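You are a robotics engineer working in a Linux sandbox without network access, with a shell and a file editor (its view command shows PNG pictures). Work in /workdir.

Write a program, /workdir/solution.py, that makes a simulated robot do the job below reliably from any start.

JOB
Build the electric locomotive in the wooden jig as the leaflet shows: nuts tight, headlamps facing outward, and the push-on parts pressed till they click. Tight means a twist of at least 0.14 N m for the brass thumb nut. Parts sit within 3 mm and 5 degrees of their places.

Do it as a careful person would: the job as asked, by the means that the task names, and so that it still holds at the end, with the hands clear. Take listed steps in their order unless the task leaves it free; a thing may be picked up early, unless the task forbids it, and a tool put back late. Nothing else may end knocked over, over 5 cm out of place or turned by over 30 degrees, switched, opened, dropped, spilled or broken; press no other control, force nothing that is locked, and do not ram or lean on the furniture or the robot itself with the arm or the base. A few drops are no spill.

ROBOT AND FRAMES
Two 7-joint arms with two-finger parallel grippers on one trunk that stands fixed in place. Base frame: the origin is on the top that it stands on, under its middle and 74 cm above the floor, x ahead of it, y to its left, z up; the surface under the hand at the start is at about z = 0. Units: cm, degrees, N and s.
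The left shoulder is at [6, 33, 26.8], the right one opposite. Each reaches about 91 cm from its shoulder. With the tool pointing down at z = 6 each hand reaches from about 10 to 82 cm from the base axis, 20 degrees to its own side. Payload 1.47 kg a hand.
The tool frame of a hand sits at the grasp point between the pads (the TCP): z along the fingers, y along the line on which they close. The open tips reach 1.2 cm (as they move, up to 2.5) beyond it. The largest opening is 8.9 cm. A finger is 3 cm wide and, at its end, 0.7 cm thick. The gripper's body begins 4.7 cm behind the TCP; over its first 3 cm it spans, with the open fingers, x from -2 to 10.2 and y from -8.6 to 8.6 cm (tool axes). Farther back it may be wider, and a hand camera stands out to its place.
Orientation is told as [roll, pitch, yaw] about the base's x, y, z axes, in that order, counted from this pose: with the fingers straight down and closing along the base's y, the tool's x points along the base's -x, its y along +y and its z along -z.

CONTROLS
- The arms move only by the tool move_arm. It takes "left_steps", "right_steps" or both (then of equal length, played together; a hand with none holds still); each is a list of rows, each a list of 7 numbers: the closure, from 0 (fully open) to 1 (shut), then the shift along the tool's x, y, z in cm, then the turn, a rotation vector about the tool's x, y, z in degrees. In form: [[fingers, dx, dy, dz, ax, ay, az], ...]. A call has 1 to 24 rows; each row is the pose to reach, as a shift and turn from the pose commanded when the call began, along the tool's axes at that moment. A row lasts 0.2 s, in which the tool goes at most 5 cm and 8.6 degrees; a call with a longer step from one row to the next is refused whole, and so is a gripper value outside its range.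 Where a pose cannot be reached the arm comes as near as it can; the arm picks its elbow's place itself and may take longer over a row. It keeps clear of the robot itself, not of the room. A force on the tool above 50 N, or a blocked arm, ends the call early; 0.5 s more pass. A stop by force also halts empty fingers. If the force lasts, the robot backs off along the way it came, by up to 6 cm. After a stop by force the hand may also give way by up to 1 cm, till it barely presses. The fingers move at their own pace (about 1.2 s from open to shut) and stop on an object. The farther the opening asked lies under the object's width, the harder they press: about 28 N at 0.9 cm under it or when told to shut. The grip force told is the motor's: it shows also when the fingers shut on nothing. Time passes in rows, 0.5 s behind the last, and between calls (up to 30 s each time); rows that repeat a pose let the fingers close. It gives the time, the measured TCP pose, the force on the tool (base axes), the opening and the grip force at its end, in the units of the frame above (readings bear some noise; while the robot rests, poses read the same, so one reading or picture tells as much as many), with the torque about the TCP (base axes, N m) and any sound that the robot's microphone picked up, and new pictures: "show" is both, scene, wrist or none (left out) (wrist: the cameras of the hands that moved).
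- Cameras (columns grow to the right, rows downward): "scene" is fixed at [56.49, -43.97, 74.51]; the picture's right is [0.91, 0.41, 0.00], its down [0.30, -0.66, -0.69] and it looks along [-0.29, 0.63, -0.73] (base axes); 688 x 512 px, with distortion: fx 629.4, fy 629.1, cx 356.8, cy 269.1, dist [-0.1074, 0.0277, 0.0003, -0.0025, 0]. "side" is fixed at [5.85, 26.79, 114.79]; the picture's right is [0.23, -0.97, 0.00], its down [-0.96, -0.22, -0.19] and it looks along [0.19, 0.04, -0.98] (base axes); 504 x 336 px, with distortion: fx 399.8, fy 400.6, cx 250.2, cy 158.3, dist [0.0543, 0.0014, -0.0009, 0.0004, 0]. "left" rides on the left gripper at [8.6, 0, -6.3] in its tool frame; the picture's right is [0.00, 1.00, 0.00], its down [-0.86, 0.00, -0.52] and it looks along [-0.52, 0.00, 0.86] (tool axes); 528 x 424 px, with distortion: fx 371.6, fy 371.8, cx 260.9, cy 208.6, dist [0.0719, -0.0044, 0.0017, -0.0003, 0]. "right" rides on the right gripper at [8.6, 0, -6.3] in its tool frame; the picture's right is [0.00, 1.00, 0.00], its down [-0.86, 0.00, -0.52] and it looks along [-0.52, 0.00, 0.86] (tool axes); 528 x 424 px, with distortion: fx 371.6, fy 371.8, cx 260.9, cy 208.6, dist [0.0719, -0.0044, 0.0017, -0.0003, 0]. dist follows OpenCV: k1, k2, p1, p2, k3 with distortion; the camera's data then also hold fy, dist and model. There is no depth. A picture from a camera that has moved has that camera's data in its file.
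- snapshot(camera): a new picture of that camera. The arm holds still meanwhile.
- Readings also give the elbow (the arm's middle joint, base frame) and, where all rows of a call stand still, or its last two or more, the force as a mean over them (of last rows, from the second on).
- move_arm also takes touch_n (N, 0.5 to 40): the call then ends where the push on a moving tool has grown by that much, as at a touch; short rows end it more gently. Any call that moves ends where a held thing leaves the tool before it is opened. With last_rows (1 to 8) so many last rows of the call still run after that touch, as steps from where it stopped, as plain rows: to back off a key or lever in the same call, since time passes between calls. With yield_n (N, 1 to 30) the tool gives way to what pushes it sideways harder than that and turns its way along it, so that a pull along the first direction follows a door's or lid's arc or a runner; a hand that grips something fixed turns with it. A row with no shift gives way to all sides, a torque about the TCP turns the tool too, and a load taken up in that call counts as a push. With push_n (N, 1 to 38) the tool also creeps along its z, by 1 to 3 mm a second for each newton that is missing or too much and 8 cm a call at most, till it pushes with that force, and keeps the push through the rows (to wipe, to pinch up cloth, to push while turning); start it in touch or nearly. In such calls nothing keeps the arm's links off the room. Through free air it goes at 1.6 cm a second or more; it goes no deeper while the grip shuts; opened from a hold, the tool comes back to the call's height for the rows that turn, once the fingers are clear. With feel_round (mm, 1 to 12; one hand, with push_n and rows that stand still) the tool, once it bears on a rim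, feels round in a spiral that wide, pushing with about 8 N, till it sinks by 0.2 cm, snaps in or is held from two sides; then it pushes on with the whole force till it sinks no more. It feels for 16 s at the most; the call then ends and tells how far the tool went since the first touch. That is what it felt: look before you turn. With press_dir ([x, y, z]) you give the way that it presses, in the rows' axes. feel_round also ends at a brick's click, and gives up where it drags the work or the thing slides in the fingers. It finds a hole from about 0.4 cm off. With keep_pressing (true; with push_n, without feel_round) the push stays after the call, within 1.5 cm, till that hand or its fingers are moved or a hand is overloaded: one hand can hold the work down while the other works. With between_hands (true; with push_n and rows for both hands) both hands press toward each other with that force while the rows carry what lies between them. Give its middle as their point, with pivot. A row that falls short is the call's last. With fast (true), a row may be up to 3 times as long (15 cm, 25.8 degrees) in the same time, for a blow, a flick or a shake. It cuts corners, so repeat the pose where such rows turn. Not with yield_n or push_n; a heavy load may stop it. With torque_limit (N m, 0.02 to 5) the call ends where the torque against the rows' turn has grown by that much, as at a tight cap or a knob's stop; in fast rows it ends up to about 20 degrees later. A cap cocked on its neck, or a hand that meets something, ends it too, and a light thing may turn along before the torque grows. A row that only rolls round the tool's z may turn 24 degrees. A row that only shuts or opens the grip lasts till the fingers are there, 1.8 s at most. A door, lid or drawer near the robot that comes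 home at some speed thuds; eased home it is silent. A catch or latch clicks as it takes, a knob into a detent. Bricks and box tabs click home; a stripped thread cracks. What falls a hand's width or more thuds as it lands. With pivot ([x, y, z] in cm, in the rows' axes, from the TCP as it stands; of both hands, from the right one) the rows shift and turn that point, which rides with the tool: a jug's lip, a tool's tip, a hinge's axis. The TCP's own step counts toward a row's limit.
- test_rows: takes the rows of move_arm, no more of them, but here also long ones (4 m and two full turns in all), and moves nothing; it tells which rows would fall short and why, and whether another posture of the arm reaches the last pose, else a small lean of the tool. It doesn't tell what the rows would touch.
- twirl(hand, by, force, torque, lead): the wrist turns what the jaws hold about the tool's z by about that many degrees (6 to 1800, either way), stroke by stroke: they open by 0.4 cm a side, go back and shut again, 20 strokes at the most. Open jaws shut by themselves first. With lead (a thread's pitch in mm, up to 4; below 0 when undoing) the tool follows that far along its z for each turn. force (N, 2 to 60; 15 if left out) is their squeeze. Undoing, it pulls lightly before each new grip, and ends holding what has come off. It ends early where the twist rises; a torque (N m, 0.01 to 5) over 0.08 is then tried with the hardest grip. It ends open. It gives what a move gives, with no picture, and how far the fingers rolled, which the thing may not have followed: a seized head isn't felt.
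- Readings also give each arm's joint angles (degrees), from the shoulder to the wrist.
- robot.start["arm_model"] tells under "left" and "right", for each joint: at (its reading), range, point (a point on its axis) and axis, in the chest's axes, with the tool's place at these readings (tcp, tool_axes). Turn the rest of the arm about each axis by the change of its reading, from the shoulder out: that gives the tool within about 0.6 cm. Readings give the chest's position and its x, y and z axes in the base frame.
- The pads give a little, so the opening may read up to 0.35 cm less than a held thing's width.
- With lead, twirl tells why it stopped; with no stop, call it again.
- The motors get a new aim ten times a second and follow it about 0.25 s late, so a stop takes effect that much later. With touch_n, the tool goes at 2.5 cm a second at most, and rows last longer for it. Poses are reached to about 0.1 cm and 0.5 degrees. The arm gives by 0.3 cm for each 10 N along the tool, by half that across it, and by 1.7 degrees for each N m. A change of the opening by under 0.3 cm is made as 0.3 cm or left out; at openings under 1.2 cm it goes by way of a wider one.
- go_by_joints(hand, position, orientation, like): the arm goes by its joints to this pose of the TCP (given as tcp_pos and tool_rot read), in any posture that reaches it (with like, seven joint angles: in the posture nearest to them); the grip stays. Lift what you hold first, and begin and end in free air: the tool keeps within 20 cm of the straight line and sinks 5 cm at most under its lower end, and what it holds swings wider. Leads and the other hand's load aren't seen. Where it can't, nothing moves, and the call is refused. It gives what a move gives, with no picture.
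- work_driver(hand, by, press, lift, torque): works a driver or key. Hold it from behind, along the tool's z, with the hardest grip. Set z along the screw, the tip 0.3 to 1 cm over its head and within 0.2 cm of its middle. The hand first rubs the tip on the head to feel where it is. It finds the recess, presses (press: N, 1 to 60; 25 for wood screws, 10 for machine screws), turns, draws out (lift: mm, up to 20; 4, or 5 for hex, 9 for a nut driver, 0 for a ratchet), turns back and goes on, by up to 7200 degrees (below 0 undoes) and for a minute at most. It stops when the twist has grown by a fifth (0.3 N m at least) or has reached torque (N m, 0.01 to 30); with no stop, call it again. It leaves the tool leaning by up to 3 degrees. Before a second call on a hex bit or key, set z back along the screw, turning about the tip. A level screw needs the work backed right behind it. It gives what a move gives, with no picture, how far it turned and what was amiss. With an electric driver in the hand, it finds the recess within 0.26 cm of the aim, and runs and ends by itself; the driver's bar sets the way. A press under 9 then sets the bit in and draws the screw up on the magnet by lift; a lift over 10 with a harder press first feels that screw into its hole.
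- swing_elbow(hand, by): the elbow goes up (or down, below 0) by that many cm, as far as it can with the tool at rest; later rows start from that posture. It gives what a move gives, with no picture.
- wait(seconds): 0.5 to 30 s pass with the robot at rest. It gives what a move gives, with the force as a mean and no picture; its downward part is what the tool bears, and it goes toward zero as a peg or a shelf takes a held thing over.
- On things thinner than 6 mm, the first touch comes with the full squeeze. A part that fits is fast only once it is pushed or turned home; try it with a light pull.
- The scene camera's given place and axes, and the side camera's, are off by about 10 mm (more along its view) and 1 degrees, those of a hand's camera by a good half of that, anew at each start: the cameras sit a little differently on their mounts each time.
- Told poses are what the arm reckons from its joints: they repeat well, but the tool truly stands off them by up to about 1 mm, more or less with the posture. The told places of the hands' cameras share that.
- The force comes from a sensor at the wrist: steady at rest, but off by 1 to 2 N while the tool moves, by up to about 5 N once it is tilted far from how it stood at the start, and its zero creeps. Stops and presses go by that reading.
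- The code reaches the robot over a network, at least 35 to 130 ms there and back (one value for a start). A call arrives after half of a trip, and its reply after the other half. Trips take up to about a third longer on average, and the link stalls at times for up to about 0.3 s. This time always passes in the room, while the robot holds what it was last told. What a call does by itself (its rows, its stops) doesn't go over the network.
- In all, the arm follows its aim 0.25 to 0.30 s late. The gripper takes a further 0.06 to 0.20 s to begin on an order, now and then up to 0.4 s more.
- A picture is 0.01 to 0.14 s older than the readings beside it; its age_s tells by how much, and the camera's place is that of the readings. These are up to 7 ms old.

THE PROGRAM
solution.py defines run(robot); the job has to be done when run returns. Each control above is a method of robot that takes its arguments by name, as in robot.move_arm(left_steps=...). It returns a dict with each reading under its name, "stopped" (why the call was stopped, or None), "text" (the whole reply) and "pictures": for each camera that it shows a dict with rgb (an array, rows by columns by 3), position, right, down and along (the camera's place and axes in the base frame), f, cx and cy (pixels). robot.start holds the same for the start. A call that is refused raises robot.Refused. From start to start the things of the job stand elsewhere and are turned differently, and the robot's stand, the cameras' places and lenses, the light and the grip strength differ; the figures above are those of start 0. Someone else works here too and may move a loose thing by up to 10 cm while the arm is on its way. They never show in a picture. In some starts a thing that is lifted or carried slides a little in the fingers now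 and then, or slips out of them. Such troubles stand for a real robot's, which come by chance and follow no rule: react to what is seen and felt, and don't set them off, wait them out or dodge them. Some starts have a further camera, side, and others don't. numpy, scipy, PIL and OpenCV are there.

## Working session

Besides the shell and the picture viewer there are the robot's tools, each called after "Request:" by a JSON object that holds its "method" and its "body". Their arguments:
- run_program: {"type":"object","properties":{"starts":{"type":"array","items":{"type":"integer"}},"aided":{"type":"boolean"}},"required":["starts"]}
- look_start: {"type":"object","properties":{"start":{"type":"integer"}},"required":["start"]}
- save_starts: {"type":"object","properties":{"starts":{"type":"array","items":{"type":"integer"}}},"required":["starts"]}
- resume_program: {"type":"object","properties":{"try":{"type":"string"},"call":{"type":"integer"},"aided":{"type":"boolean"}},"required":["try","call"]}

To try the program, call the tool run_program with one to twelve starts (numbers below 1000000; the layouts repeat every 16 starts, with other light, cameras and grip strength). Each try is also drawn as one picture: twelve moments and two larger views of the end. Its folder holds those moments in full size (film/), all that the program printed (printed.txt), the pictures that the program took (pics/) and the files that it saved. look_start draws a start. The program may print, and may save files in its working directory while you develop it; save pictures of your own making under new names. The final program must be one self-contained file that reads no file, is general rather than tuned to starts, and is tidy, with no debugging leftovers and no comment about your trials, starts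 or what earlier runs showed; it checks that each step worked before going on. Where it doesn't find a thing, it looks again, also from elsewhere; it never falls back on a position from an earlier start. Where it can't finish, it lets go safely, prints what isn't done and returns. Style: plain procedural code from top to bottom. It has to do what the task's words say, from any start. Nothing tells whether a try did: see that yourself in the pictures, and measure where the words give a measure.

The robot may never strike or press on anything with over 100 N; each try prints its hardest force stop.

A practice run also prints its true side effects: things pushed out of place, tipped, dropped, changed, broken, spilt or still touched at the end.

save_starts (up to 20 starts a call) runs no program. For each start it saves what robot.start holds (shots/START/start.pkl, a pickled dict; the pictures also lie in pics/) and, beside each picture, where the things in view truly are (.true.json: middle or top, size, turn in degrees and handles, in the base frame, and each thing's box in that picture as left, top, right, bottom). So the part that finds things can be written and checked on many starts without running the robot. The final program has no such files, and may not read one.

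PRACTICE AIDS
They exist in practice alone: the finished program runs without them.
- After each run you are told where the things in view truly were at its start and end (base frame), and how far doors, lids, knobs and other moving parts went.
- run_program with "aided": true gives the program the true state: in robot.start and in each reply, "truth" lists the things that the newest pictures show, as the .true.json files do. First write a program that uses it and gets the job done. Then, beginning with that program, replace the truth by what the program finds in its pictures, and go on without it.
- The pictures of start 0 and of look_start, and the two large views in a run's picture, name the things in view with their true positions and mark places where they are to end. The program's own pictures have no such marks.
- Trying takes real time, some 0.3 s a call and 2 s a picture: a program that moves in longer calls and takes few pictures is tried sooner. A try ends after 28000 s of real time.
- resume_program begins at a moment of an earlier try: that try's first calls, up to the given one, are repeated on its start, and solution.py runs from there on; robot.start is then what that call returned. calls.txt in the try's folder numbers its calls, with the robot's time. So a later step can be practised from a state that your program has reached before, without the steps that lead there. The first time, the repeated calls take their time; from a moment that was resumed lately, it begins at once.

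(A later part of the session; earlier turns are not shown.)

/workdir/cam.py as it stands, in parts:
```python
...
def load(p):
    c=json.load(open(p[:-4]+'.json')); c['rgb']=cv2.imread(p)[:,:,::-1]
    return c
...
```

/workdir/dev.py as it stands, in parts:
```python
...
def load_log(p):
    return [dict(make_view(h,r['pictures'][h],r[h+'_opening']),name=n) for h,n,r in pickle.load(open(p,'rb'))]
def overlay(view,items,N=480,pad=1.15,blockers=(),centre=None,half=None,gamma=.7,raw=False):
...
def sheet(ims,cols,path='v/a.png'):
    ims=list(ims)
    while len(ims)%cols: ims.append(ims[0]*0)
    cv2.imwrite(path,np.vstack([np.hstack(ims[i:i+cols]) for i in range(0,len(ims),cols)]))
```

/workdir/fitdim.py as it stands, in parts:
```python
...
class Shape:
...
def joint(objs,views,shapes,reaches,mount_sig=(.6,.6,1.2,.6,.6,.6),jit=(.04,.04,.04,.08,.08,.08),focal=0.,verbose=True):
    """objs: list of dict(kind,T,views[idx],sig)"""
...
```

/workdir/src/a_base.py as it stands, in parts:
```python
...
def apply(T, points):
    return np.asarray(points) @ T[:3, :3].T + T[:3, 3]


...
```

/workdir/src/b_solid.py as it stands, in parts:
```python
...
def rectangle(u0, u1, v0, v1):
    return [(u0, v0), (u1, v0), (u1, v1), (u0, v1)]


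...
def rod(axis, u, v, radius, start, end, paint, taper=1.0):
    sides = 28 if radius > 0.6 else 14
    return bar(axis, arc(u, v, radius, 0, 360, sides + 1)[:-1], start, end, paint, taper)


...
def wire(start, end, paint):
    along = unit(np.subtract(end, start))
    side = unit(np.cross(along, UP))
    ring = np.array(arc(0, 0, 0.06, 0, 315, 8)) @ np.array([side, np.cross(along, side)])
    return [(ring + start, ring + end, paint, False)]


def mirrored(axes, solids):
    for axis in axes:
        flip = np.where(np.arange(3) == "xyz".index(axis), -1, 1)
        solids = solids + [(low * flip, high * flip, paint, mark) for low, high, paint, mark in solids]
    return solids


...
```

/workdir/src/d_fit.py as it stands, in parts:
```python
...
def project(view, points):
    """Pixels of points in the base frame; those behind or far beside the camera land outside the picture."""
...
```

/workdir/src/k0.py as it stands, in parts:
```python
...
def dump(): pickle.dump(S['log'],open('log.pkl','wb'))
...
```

View /workdir/v/a.png

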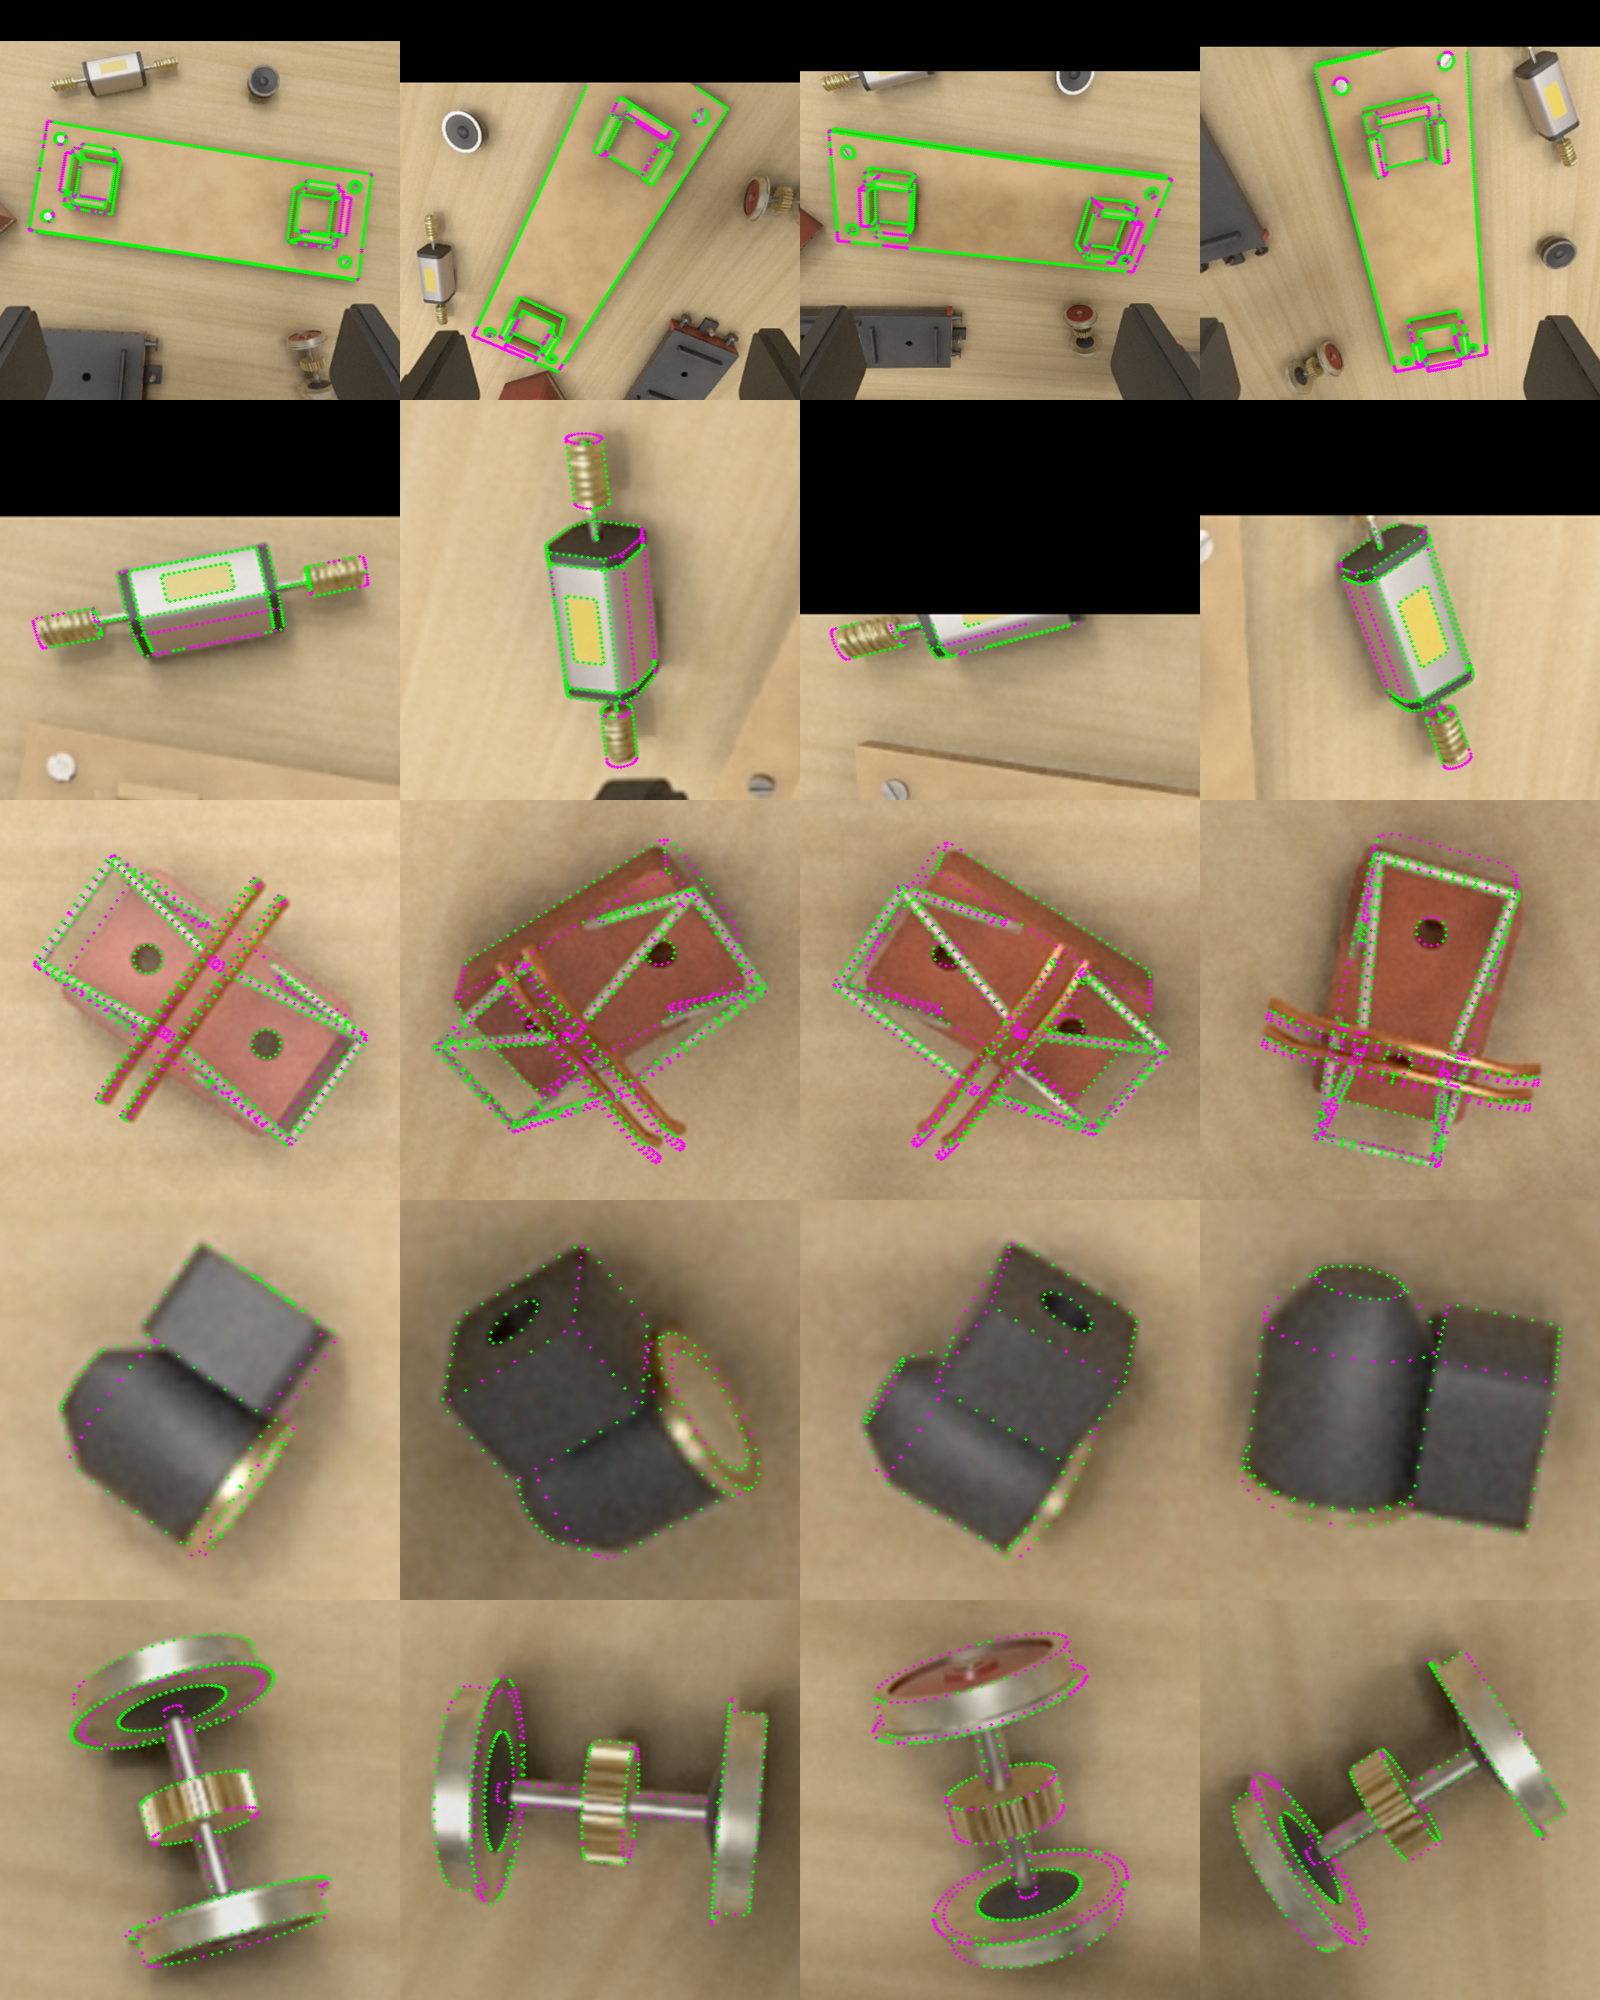

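```bash
cd /workdir && cat > src/c_parts.py <<'EOF'

# ---------------------------------------------------------------- the parts
# Each stands upright on z = 0 with x along the locomotive; bonnet, coupling and lamp face +x.

def shape_finger():
    return box(-1.55, 1.55, -0.03, 0.75, -4.0, 0.05, "black") + box(-1.0, 1.0, 0.75, 1.45, -5.0, -1.0, "black")


def shape_jig():
    cheek = [(1.25, 2.55), (1.88, 2.55), (1.88, 3.75), (1.55, 3.75), (1.25, 3.15)]
    stop = [(8.45, 2.55), (9.08, 2.55), (9.08, 3.75), (8.75, 3.75), (8.45, 3.15)]
    return (box(-11.5, 11.5, -3.8, 3.8, 0, 1.2, "beech")
            + mirrored("x", box(6.2, 9.08, -1.88, 1.88, 1.2, 2.55, "beech") + bar("y", stop, -1.18, 1.18, "beech"))
            + mirrored("xy", bar("x", cheek, 6.2, 8.22, "beech") + rod("z", 10.4, 2.7, 0.38, 1.25, 1.25, "steel")))


def shape_chassis():
    inner = [(1.4, 1.55), (3.1, 1.55), (3.1, 2.8), (1.4, 2.8)]
    outer = [(3.6, 1.55), (5.0, 1.55), (5.0, 2.8), (4.1, 2.8)]
    return (box(-5.0, 5.0, -0.9, 0.9, 0, 0.5, "grey") + box(-2.2, 2.2, -0.9, 0.9, 0.5, 1.35, "grey")
            + mirrored("y", box(-5.0, 5.0, 0.9, 1.2, 0, 1.55, "grey"))
            + mirrored("xy", bar("y", inner, 0.9, 1.2, "grey") + bar("y", outer, 0.9, 1.2, "grey"))
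            + mirrored("x", box(5.0, 8.4, -1.2, 1.2, 0, 2.8, "grey") + box(2.2, 2.4, -0.9, 0.9, 0.5, 1.95, "grey")
                       + pin(6.4, 0, 0.25, 2.8, 5.5, "steel")))


def shape_wheelset():
    wheel = (rod("y", 0, 1.45, 1.45, 1.44, 1.52, "nickel") + rod("y", 0, 1.45, 1.3, 1.52, 1.9, "nickel")
             + rod("y", 0, 1.45, 1.12, 1.9, 1.9, "red") + rod("y", 0, 1.45, 0.78, 1.44, 1.26, "black", 0.3))
    return (mirrored("y", wheel) + rod("y", 0, 1.45, 0.2, -1.26, 1.26, "steel")
            + rod("y", 0, 1.45, 0.78, -0.25, 0.25, "brass"))


def shape_motor():
    can = [(0.85, 0.3), (0.85, 1.7), (0.6, 2.0), (-0.6, 2.0), (-0.85, 1.7), (-0.85, 0.3), (-0.6, 0), (0.6, 0)]
    end = (bar("x", can, 1.71, 1.99, "black") + rod("x", 0, 1.0, 0.1, 1.99, 2.9, "steel")
           + rod("x", 0, 1.0, 0.38, 2.9, 4.5, "brass"))
    return bar("x", can, -1.71, 1.71, "steel") + mirrored("x", end) + box(-0.9, 0.9, -0.35, 0.35, 2.0, 2.0, "yellow")


def shape_footplate():
    end = (box(2.42, 10.0, -2.9, 2.9, 1.0, 1.4, "black") + rod("z", 6.4, 0, 0.29, 1.4, 1.4, "hole")
           + bar("y", [(3.3, 1.4), (3.65, 1.4), (3.55, 1.9), (3.4, 1.9)], -1.91, 1.91, "black")
           + bar("y", [(8.5, 1.4), (8.85, 1.4), (8.75, 1.9), (8.6, 1.9)], -1.91, 1.91, "black")
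           + box(9.7, 10.0, -2.9, 2.9, 0, 1.0, "red") + box(10.0, 11.3, -0.6, 0.6, 0.05, 0.38, "black")
           + pin(10.75, 0, 0.19, 0.38, 1.3, "steel"))
    side = (box(-2.42, 2.42, 1.01, 2.9, 1.0, 1.4, "black") + pin(0, 1.55, 0.19, 1.4, 2.2, "brass")
            + bar("x", [(2.15, 1.4), (2.5, 1.4), (2.41, 1.9), (2.25, 1.9)], -2.65, 2.65, "black"))
    buffer = rod("x", 2.05, 0.8, 0.18, 10.0, 10.55, "black") + rod("x", 2.05, 0.8, 0.41, 10.55, 10.74, "black")
    return mirrored("x", end) + mirrored("y", side) + mirrored("xy", buffer)


def shape_disc():
    return rod("z", 0, 0, 1.7, 0, 1.4, "lead") + rod("z", 0, 0, 0.28, 1.4, 1.4, "hole")


def shape_nut():
    return rod("z", 0, 0, 1.1, 0, 1.1, "brass") + rod("z", 0, 0, 0.28, 1.1, 1.1, "hole")


def shape_board():
    pads = box(0.65, 0.85, 1.4, 1.82, 1.0, 1.0, "steel") + box(0.95, 1.15, 1.4, 1.82, 1.0, 1.0, "steel")
    end = box(-1.3, 1.3, 1.05, 2.05, 0, 0.86, "black") + box(-0.4, 0.4, 1.29, 1.86, 1.0, 1.0, "black")
    return (box(-1.3, 1.3, -2.05, 2.05, 0.86, 1.0, "green") + mirrored("y", end) + mirrored("xy", pads)
            + pin(0, 0, 0.2, 1.0, 1.7, "brass"))


def shape_speaker():
    return (rod("z", 0, 0, 0.8, 0, 0.9, "nickel") + rod("z", 0, 0, 1.1, 0.9, 1.4, "black")
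            + rod("z", 0, 0, 1.1, 1.4, 1.4, "steel") + rod("z", 0, 0, 0.94, 1.4, 1.4, "black"))


def shape_cab():
    def windows(axis, face, spans):
        return sum((bar(axis, rectangle(a, b, 3.5, 4.67), face, face, "glass") for a, b in spans), [])
    side = (box(-2.95, 2.95, 2.55, 2.8, 0, 2.9, "red") + box(-2.95, 2.95, 2.55, 2.8, 2.9, 5.2, "cream")
            + windows("y", 2.8, [(-2.5, -1.04), (-0.73, 0.73), (1.04, 2.5)]))
    end = (box(2.7, 2.95, -2.55, 2.55, 0, 2.9, "red") + box(2.7, 2.95, -2.55, 2.55, 2.9, 5.2, "cream")
           + windows("x", 2.95, [(-2.14, -0.25), (0.25, 2.14)]))
    return mirrored("y", side) + mirrored("x", end)


def shape_bonnet():
    shell = [(-2.2, 0), (2.2, 0)] + arc(1.4, 2.45, 0.8, 0, 90, 5) + arc(-1.4, 2.45, 0.8, 90, 180, 5)
    return (bar("x", shell, -3.1, 3.1, "red") + pin(2.05, 0, 0.2, 3.25, 3.9, "brass")
            + bar("x", rectangle(-1.3, 1.3, 0.9, 2.6), 3.1, 3.1, "grille")
            + mirrored("y", bar("y", rectangle(-3.05, 3.05, 0.45, 0.75), 2.2, 2.2, "cream")))


def shape_coupling():
    return (box(-0.6, 0.6, -0.6, 0.6, 0, 1.5, "iron") + rod("z", 0, 0, 0.22, 1.5, 1.5, "hole")
            + box(0.6, 1.8, -0.17, 0.17, 0, 0.44, "iron") + box(1.43, 1.8, -0.17, 0.17, 0.44, 1.0, "iron")
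            + box(1.15, 1.43, -0.17, 0.17, 0.7, 1.0, "iron"))


def shape_roof():
    vault = [(-2.9, 0.7), (2.9, 0.7), (2.9, 0.97), (2.03, 1.28), (0.9, 1.45), (-0.9, 1.45), (-2.03, 1.28), (-2.9, 0.97)]
    return (box(-2.65, 2.65, -2.5, 2.5, 0, 0.7, "silver") + bar("x", vault, -3.3, 3.3, "silver")
            + box(-2.0, 2.0, -1.4, 1.4, 1.2, 2.1, "silver") + mirrored("x", pin(1.08, 0, 0.2, 2.1, 2.7, "steel")))


def shape_pantograph():
    base = [(1.1, 0), (1.1, 0.9), (0.95, 1.1), (-0.95, 1.1), (-1.1, 0.9), (-1.1, 0)]
    arms = (wire((0.68, 0.89, 1.1), (2.15, 0.89, 1.9), "steel") + wire((2.15, 0.89, 1.9), (0, 0.56, 3.04), "steel")
            + wire((0.19, 1.2, 3.2), (0.19, 1.7, 2.95), "copper"))
    end = wire((0.19, -1.2, 3.2), (0.19, 1.2, 3.2), "copper") + wire((2.15, -0.89, 1.9), (2.15, 0.89, 1.9), "steel")
    return (bar("x", base, -1.8, 1.8, "orange") + mirrored("x", end + rod("z", 1.08, 0, 0.22, 1.1, 1.1, "hole"))
            + mirrored("xy", arms))


def shape_lamp():
    return (box(-0.58, 0.58, -0.58, 0.58, 0, 0.82, "black") + rod("x", 0, 1.4, 0.6, -0.48, 0.61, "black")
            + rod("x", 0, 1.4, 0.6, -0.48, -0.8, "black", 0.5) + rod("x", 0, 1.4, 0.64, 0.61, 0.72, "brass")
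            + rod("x", 0, 1.4, 0.49, 0.72, 0.72, "cream") + rod("z", 0, 0, 0.22, -0.001, -0.001, "hole"))
EOF
cat > t.py <<'EOF'
from fitdim import *
V=load_log('runs/004_start5/log.pkl')
state['mount'],objs=pickle.load(open('fit5b.pkl','rb'))
O={o['kind']:o for o in objs}
fixed=dict(chassis=(8.4,5.5),footplate=(11.3,2.2,10.0,6.4),cab=(2.95,2.8,5.2),bonnet=(3.1,2.2,3.9,0.8),nut=(1.1,),board=(1.3,2.05,1.7),speaker=(1.1,1.4),coupling=(0.6,1.5),roof=(3.3,2.9,2.7),motor=(4.5,2.0),wheelset=(1.45,0.2))
sh={k:Shape(k,fixed.get(k,())) for k in O if k!='disc'}
for s in sh.values(): s.sig=np.minimum(s.sig,.03)
joint(objs,V,sh,(3,3,2,2,1.5,1.5),jit=(.05,.05,.05,.1,.1,.1))
pickle.dump((state['mount'],objs),open('fit5c.pkl','wb'))
ims=[]
for k,i in (('jig',0),('jig',3),('chassis',2),('chassis',1),('footplate',2),('bonnet',3)):
    v=V[O[k]['views'][i]]; T=O[k]['T']; p=dict(jig=(-7.6,0,2),chassis=(3.5,0,2),footplate=(9,0,1),bonnet=(0,0,2))[k]
    if (k,i)==('jig',3): p=(7.6,0,2)
    c=project(v,apply(T,p)); ims+=[overlay(v,[(k,T)],N=480,centre=c,half=65,raw=True),overlay(v,[(k,T)],N=480,centre=c,half=65)]
sheet(ims,4)
EOF
time python t.py
```

```text
Traceback (most recent call last):
  File "/workdir/t.py", line 6, in <module>
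    sh={k:Shape(k,fixed.get(k,())) for k in O if k!='disc'}
          ~~~~~^^^^^^^^^^^^^^^^^^^
  File "/workdir/fitdim.py", line 9, in __init__
    s.val=np.array(s.keys); s.sig=np.array([1e-4 if k in fixed or fixed=='all' else .25 for k in s.keys]); s.rebuild()
                                                                                                           ~~~~~~~~~^^
  File "/workdir/fitdim.py", line 15, in rebuild
    D=np.stack([(np.vstack([np.vstack(x[:2]) for x in s.solids(s.val+1e-4*e)])-C)/1e-4 for e in np.eye(len(s.val))],-1)
                 ~~~~~~~~~~~~~~~~~~~~~~~~~~~~~~~~~~~~~~~~~~~~~~~~~~~~~~~~~~~~~^~
ValueError: operands could not be broadcast together with shapes (232,3) (176,3) 

real	0m4.361s
user	0m5.956s
sys	0m0.310s
```

View /workdir/v/a.png

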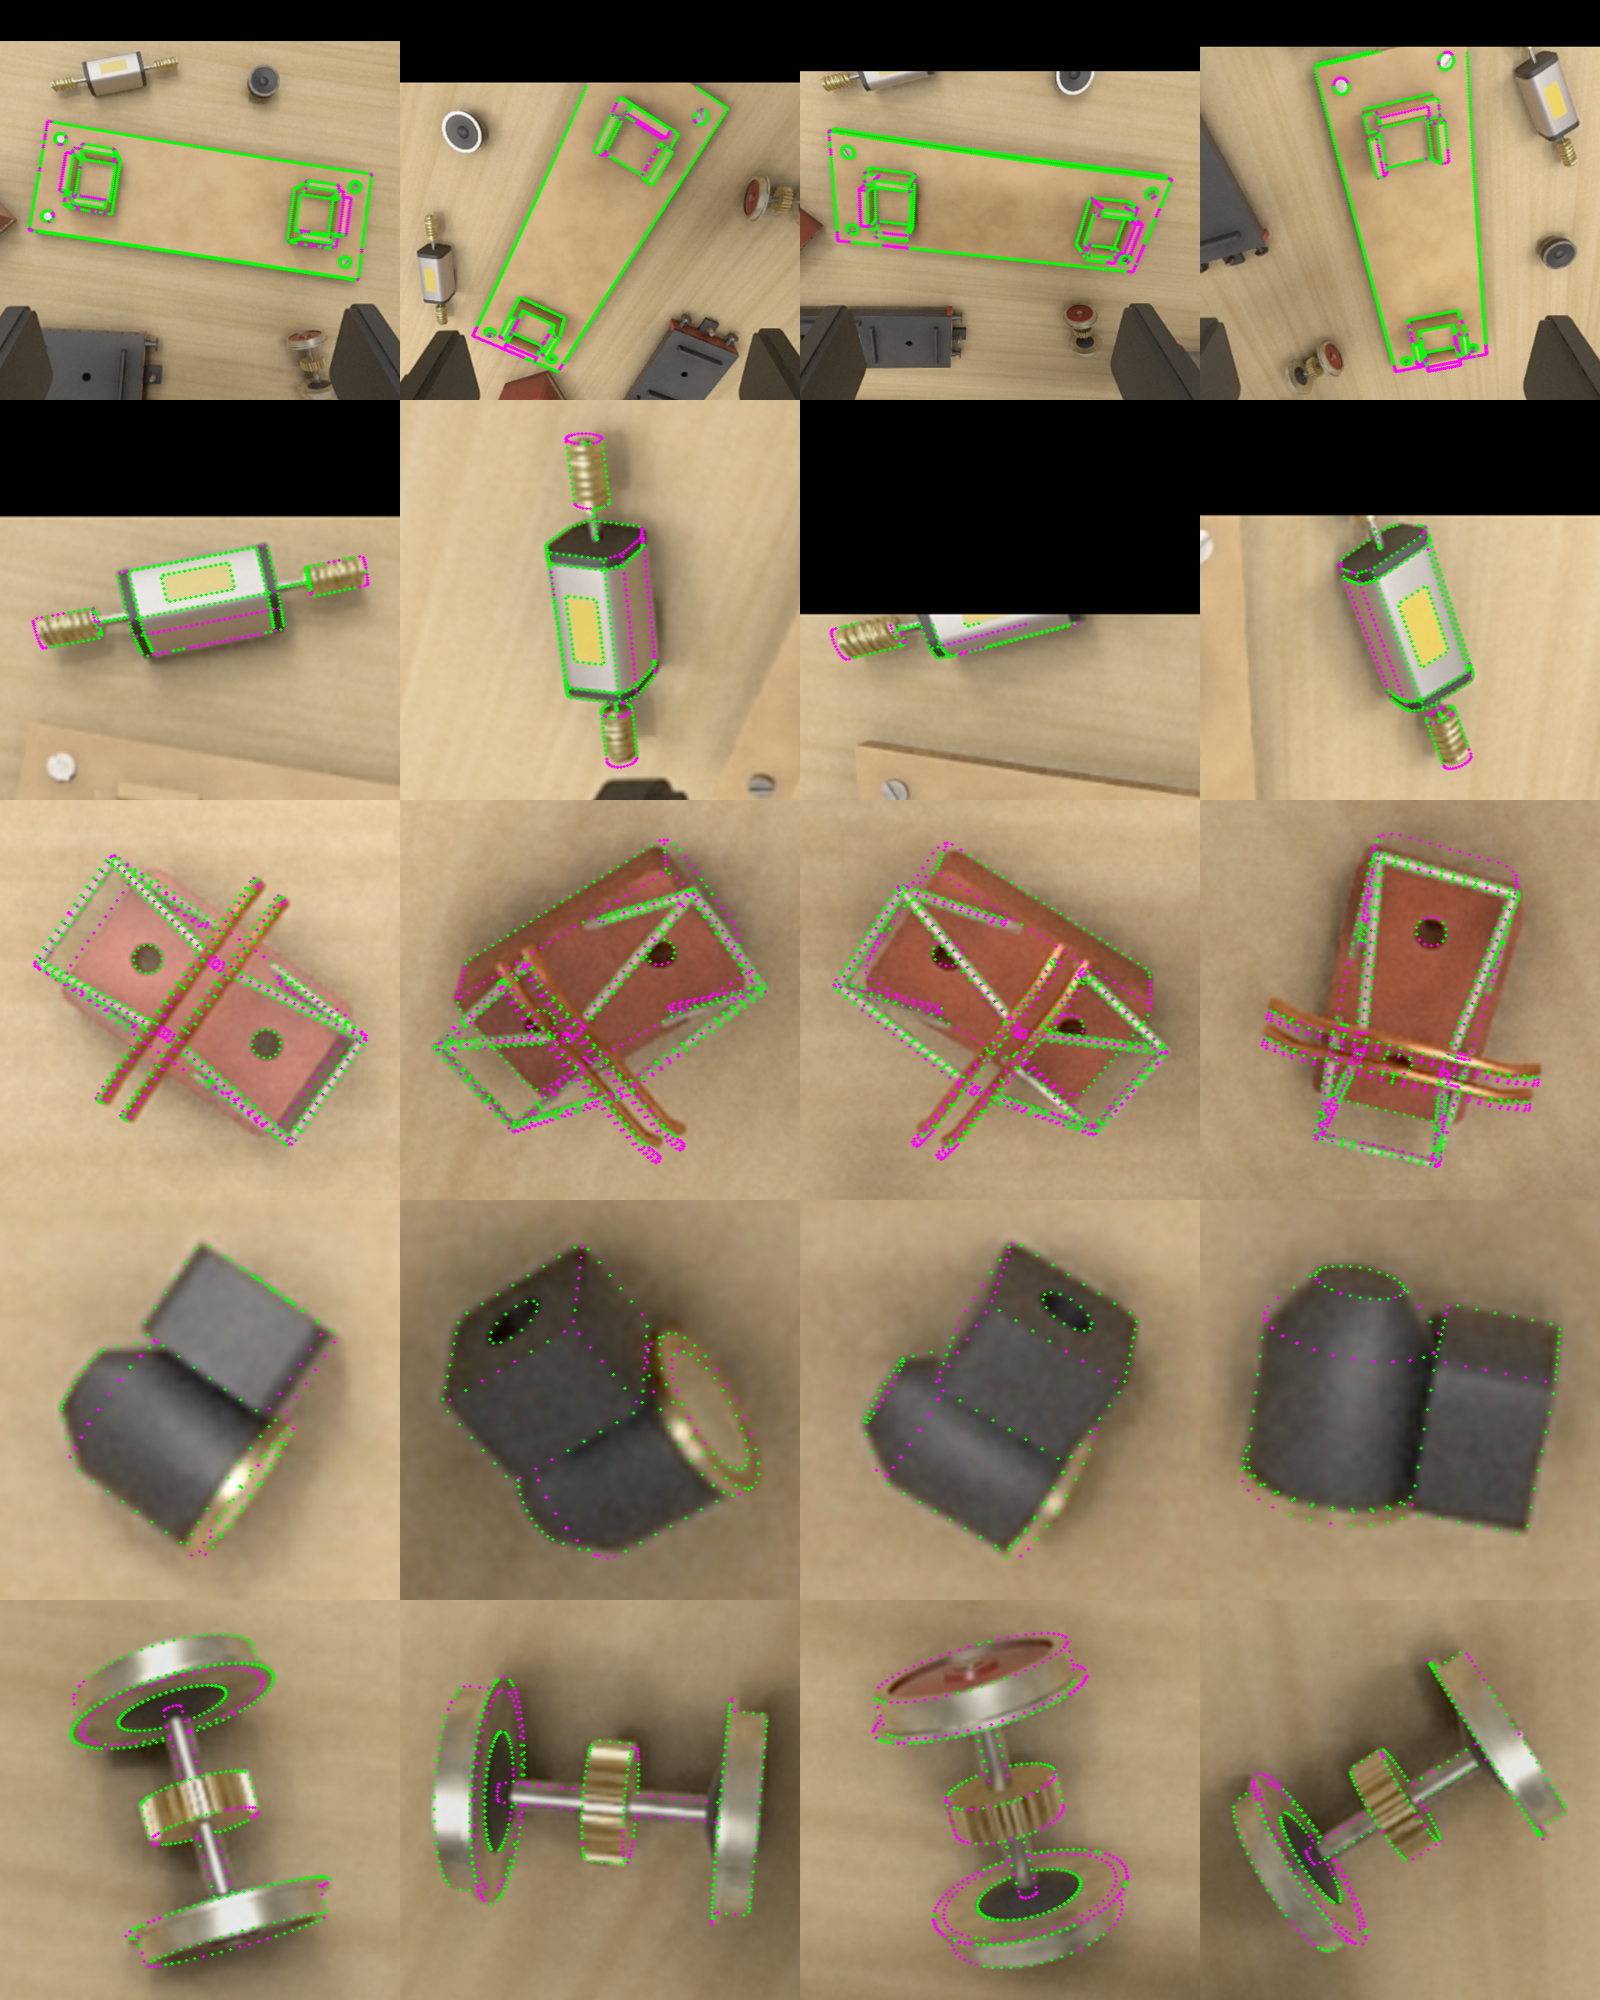

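```bash
cd /workdir && sed -i 's/28 if radius > 0.6 else 14/28 if radius > 0.545 else 14/' src/b_solid.py && time python t.py
```

```text
match 0.727 jitter [0.011 0.022 0.033 0.025 0.016 0.011]
left [ 0.01  0.68 -0.69 -0.15 -0.03  0.28] [0.03 0.02 0.02 0.06 0.1  0.2 ] [-0.]
right [ 0.41  1.11 -1.17  0.15  0.24 -0.49] [0.03 0.02 0.02 0.05 0.09 0.18] [0.]
chassis 0.25>0.25 0.5>0.49 0.9>0.90 1.2>1.19 1.35>1.36 1.4>1.40 1.55>1.52 1.95>1.92 2.2>2.21 2.4>2.39 2.8>2.80 3.1>3.10 3.6>3.60 4.1>4.09 5.0>5.00 6.4>6.40
wheelset 0.25>0.25 0.3>0.30 0.78>0.78 1.12>1.11 1.26>1.24 1.3>1.30 1.44>1.44 1.52>1.44 1.9>1.90
footplate 0.05>0.05 0.18>0.18 0.19>0.15 0.29>0.29 0.38>0.37 0.41>0.41 0.6>0.61 0.8>0.80 1.0>1.01 1.01>1.01 1.3>1.30 1.4>1.45 1.55>1.55 1.9>1.93 1.91>1.92 2.05>2.05 2.15>2.20 2.25>2.30 2.41>2.33 2.42>2.42 2.5>2.48 2.65>2.66 2.9>2.91 3.3>3.30 3.4>3.41 3.55>3.56 3.65>3.65 8.5>8.54 8.6>8.66 8.75>8.67 8.85>8.83 9.7>9.70 10.55>10.55 10.74>10.76 10.75>10.77
bonnet 0.2>0.22 0.45>0.39 0.75>0.73 0.9>0.90 1.3>1.30 1.4>1.39 2.05>2.02 2.45>2.44 2.6>2.60 3.05>3.05 3.25>3.25
cab 0.25>0.25 0.73>0.74 1.04>1.04 2.14>2.14 2.5>2.52 2.55>2.54 2.7>2.70 2.9>2.72 3.5>3.51 4.67>4.67
coupling 0.17>0.17 0.22>0.22 0.44>0.45 0.7>0.70 1.0>1.01 1.15>1.15 1.43>1.42 1.8>1.79
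nut 0.28>0.28
board 0.2>0.20 0.4>0.41 0.65>0.66 0.85>0.84 0.86>0.89 0.95>0.96 1.0>0.99 1.05>1.05 1.15>1.14 1.29>1.29 1.4>1.39 1.82>1.82 1.86>1.86
speaker 0.8>0.80 0.9>0.89 0.94>0.94
jig 0.38>0.39 1.18>1.17 1.2>1.17 1.25>1.25 1.55>1.49 1.88>1.88 2.55>2.56 2.7>2.70 3.15>3.15 3.75>3.75 3.8>3.78 6.2>6.21 8.22>8.19 8.45>8.46 8.75>8.75 9.08>9.08 10.4>10.40 11.5>11.47
motor 0.1>0.03 0.3>0.30 0.35>0.35 0.38>0.36 0.6>0.61 0.85>0.84 0.9>0.90 1.0>1.01 1.7>1.68 1.71>1.70 1.99>1.99 2.9>2.91
roof 0.2>0.20 0.7>0.68 0.9>0.90 0.97>0.94 1.08>1.10 1.2>1.20 1.28>1.29 1.4>1.39 1.45>1.42 2.0>2.00 2.03>2.04 2.1>2.12 2.5>2.50 2.65>2.65
pantograph 0.19>0.17 0.22>0.21 0.56>0.54 0.68>0.68 0.89>0.89 0.9>0.91 0.95>0.96 1.08>1.08 1.1>1.11 1.2>1.20 1.7>1.70 1.8>1.84 1.9>1.87 2.15>2.15 2.95>2.94 3.04>3.01 3.2>3.19
lamp 0.22>0.22 0.48>0.46 0.49>0.49 0.5>0.49 0.58>0.57 0.6>0.60 0.61>0.61 0.64>0.64 0.72>0.72 0.8>0.80 0.82>0.80 1.4>1.40
real	0m19.832s
user	0m27.261s
sys	0m0.538s
```

View /workdir/v/a.png

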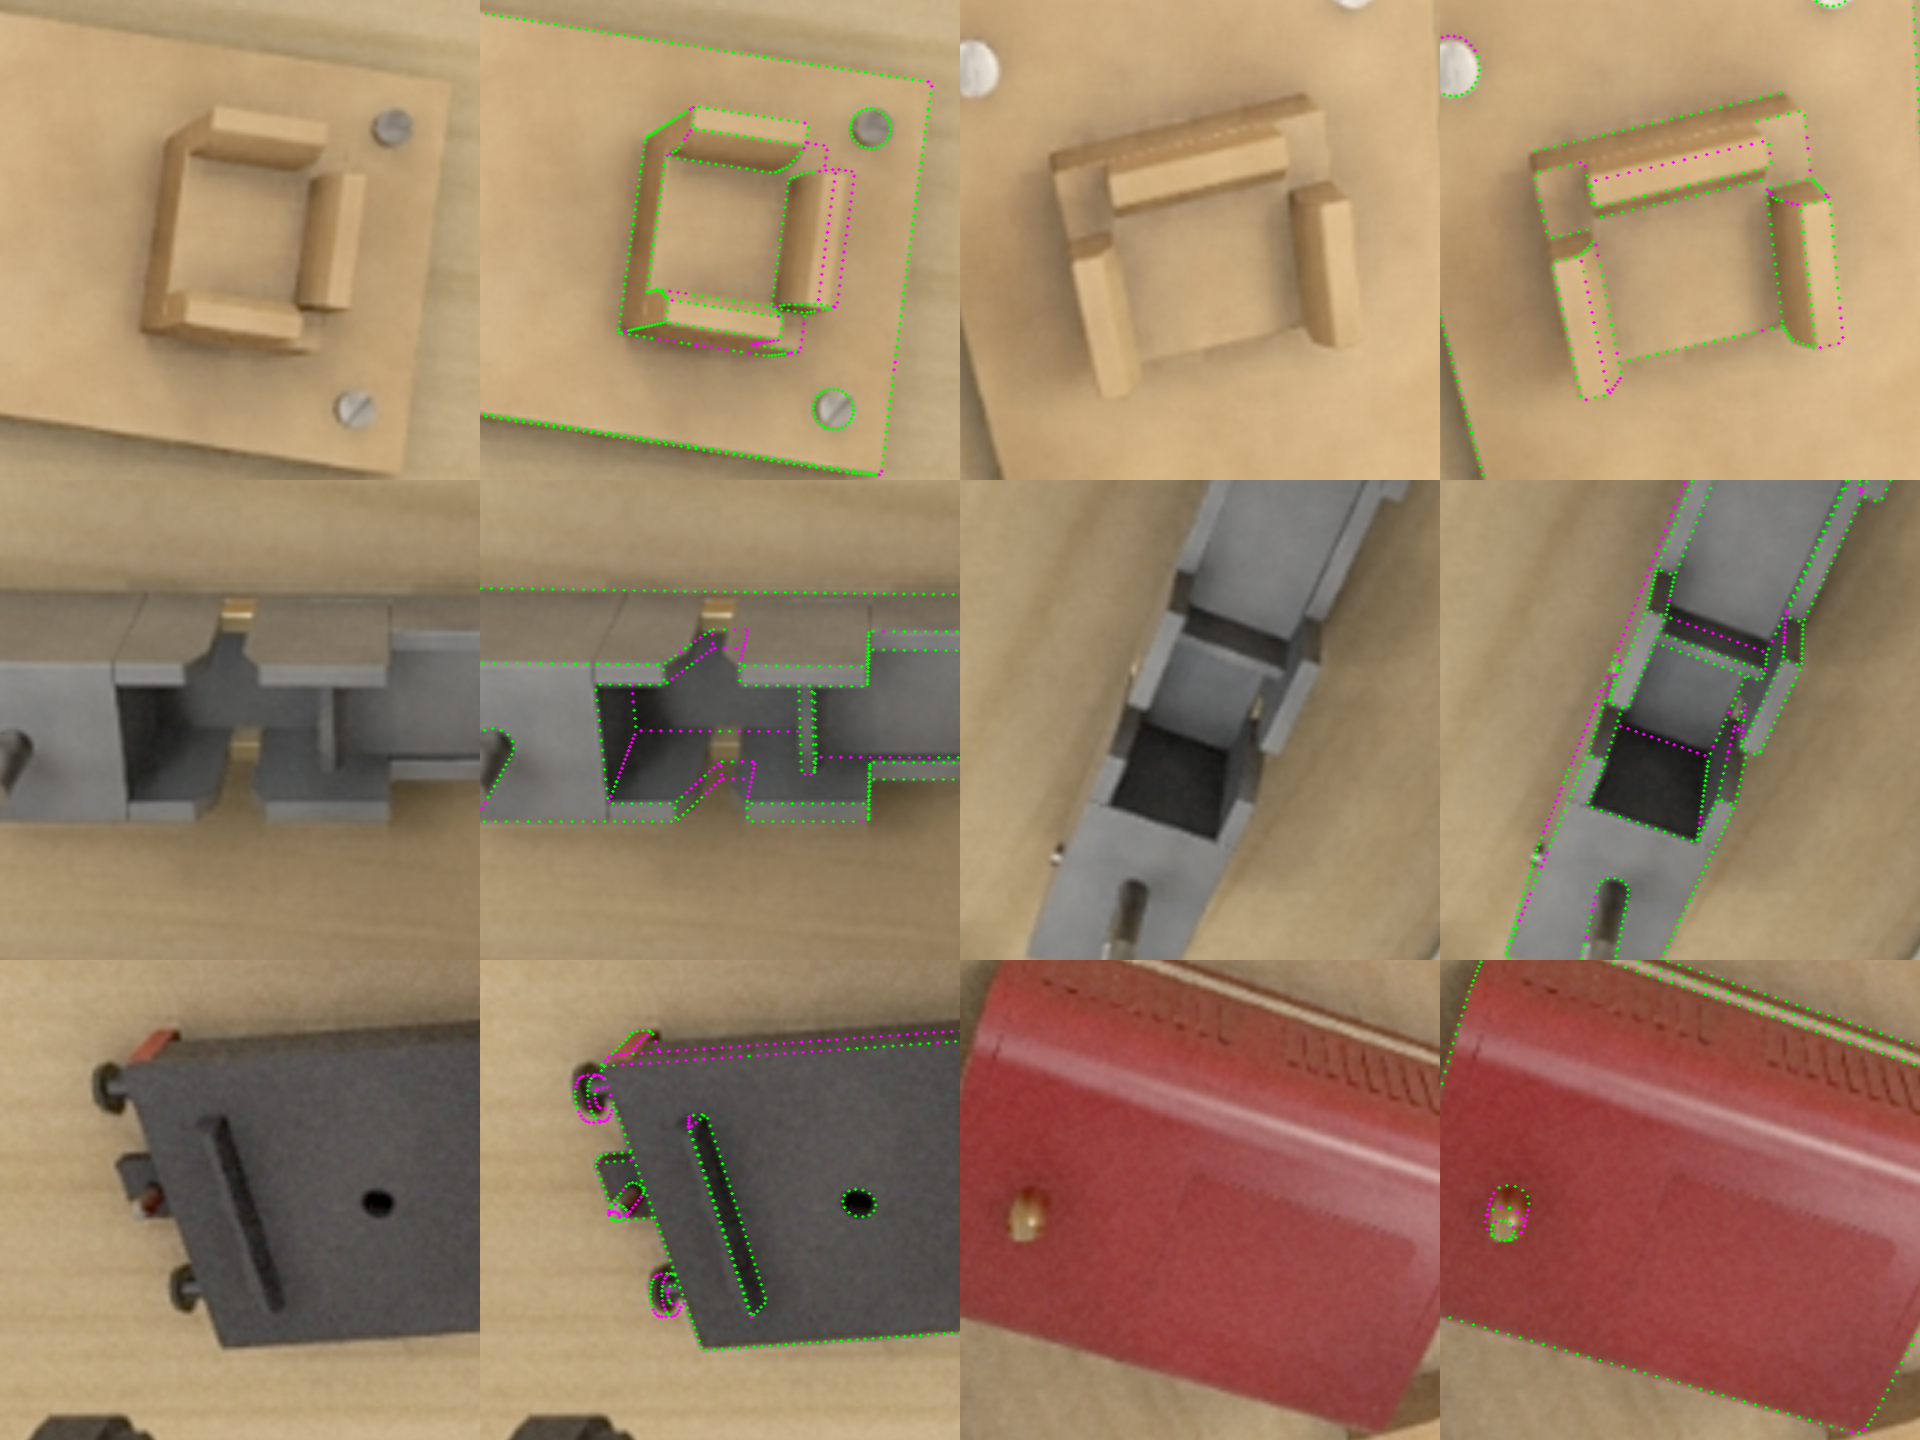

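```bash
cd /workdir && python - <<'EOF'
s=open('/workdir/src/c_parts.py').read()
a=s.index('def shape_chassis'); b=s.index('def shape_motor')
s=s[:a]+'''def shape_chassis():
    inner = [(1.4, 0.75), (3.36, 0.75), (3.36, 2.15), (3.1, 2.8), (1.4, 2.8)]
    outer = [(3.84, 0.75), (5.0, 0.75), (5.0, 2.8), (4.1, 2.8), (3.84, 2.15)]
    return (box(-5.0, 5.0, -0.9, 0.9, 0, 0.3, "grey") + box(-2.2, 2.2, -0.9, 0.9, 0.3, 1.2, "grey")
            + mirrored("y", box(-5.0, 5.0, 0.9, 1.2, 0, 0.75, "grey") + box(-1.4, 1.4, 0.9, 1.2, 0.75, 1.52, "grey"))
            + mirrored("xy", bar("y", inner, 0.9, 1.2, "grey") + bar("y", outer, 0.9, 1.2, "grey"))
            + mirrored("x", box(5.0, 8.4, -1.2, 1.2, 0, 2.8, "grey") + box(2.2, 2.4, -0.9, 0.9, 0.3, 1.92, "grey")
                       + pin(6.4, 0, 0.25, 2.8, 5.5, "steel")))


def shape_wheelset():
    wheel = (rod("y", 0, 1.45, 1.45, 1.44, 1.52, "nickel") + rod("y", 0, 1.45, 1.3, 1.52, 1.9, "nickel")
             + rod("y", 0, 1.45, 1.12, 1.9, 1.9, "red") + rod("y", 0, 1.45, 0.78, 1.44, 1.25, "black", 0.3))
    return (mirrored("y", wheel) + rod("y", 0, 1.45, 0.2, -1.25, 1.25, "steel")
            + rod("y", 0, 1.45, 0.78, -0.25, 0.25, "brass"))


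'''+s[b:]
s=s.replace('''    side = (box(-2.42, 2.42, 1.01, 2.9, 1.0, 1.4, "black") + pin(0, 1.55, 0.19, 1.4, 2.2, "brass")
''','''    side = (box(-2.42, 2.42, 1.01, 2.9, 1.0, 1.4, "black") + box(-9.7, 9.7, 2.7, 2.9, 0.5, 1.0, "black")
            + pin(0, 1.55, 0.19, 1.4, 2.2, "brass")
''').replace('2.05, 0.8, 0.18','2.05, 0.62, 0.18').replace('2.05, 0.8, 0.41','2.05, 0.62, 0.41')
s=s.replace('0, 2.9, "red") + box(-2.95, 2.95, 2.55, 2.8, 2.9,','0, 2.72, "red") + box(-2.95, 2.95, 2.55, 2.8, 2.72,').replace('0, 2.9, "red") + box(2.7, 2.95, -2.55, 2.55, 2.9,','0, 2.72, "red") + box(2.7, 2.95, -2.55, 2.55, 2.72,')
s=s.replace('pin(1.08,','pin(1.1,').replace('rod("z", 1.08,','rod("z", 1.1,').replace('pin(2.05, 0, 0.2, 3.25','pin(2.02, 0, 0.2, 3.25')
open('/workdir/src/c_parts.py','w').write(s)
EOF
sed -i 's/^ims=\[\]/sys.exit()/' t.py && python t.py | grep -E "^(match|left|right|chassis|footplate|cab)"
cat > t2.py <<'EOF'
from dev import *
V=load_log('runs/005_start1/log.pkl')
sheet([cv2.resize(v['rgb'][:,:,::-1],None,fx=.85,fy=.85,interpolation=cv2.INTER_AREA) for v in V],4)
EOF
python t2.py
```

```text
match 0.731 jitter [0.011 0.021 0.032 0.025 0.016 0.012]
left [ 0.01  0.68 -0.69 -0.15 -0.03  0.27] [0.03 0.02 0.02 0.06 0.1  0.2 ] [-0.]
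right [ 0.41  1.11 -1.17  0.16  0.26 -0.51] [0.03 0.02 0.02 0.05 0.09 0.18] [0.]
chassis 0.25>0.25 0.3>0.30 0.75>0.76 0.9>0.91 1.2>1.19 1.4>1.40 1.52>1.50 1.92>1.89 2.15>2.16 2.2>2.20 2.4>2.39 2.8>2.79 3.1>3.10 3.36>3.36 3.84>3.83 4.1>4.10 5.0>5.00 6.4>6.40
footplate 0.05>0.05 0.18>0.18 0.19>0.17 0.29>0.29 0.38>0.38 0.41>0.41 0.5>0.50 0.6>0.61 0.62>0.62 1.0>1.01 1.01>1.00 1.3>1.30 1.4>1.45 1.55>1.56 1.9>1.93 1.91>1.92 2.05>2.05 2.15>2.20 2.25>2.30 2.41>2.33 2.42>2.42 2.5>2.48 2.65>2.65 2.7>2.70 2.9>2.91 3.3>3.30 3.4>3.41 3.55>3.56 3.65>3.65 8.5>8.55 8.6>8.66 8.75>8.68 8.85>8.85 9.7>9.70 10.55>10.54 10.74>10.75 10.75>10.76
cab 0.25>0.25 0.73>0.74 1.04>1.05 2.14>2.14 2.5>2.52 2.55>2.55 2.7>2.70 2.72>2.70 3.5>3.51 4.67>4.66
```

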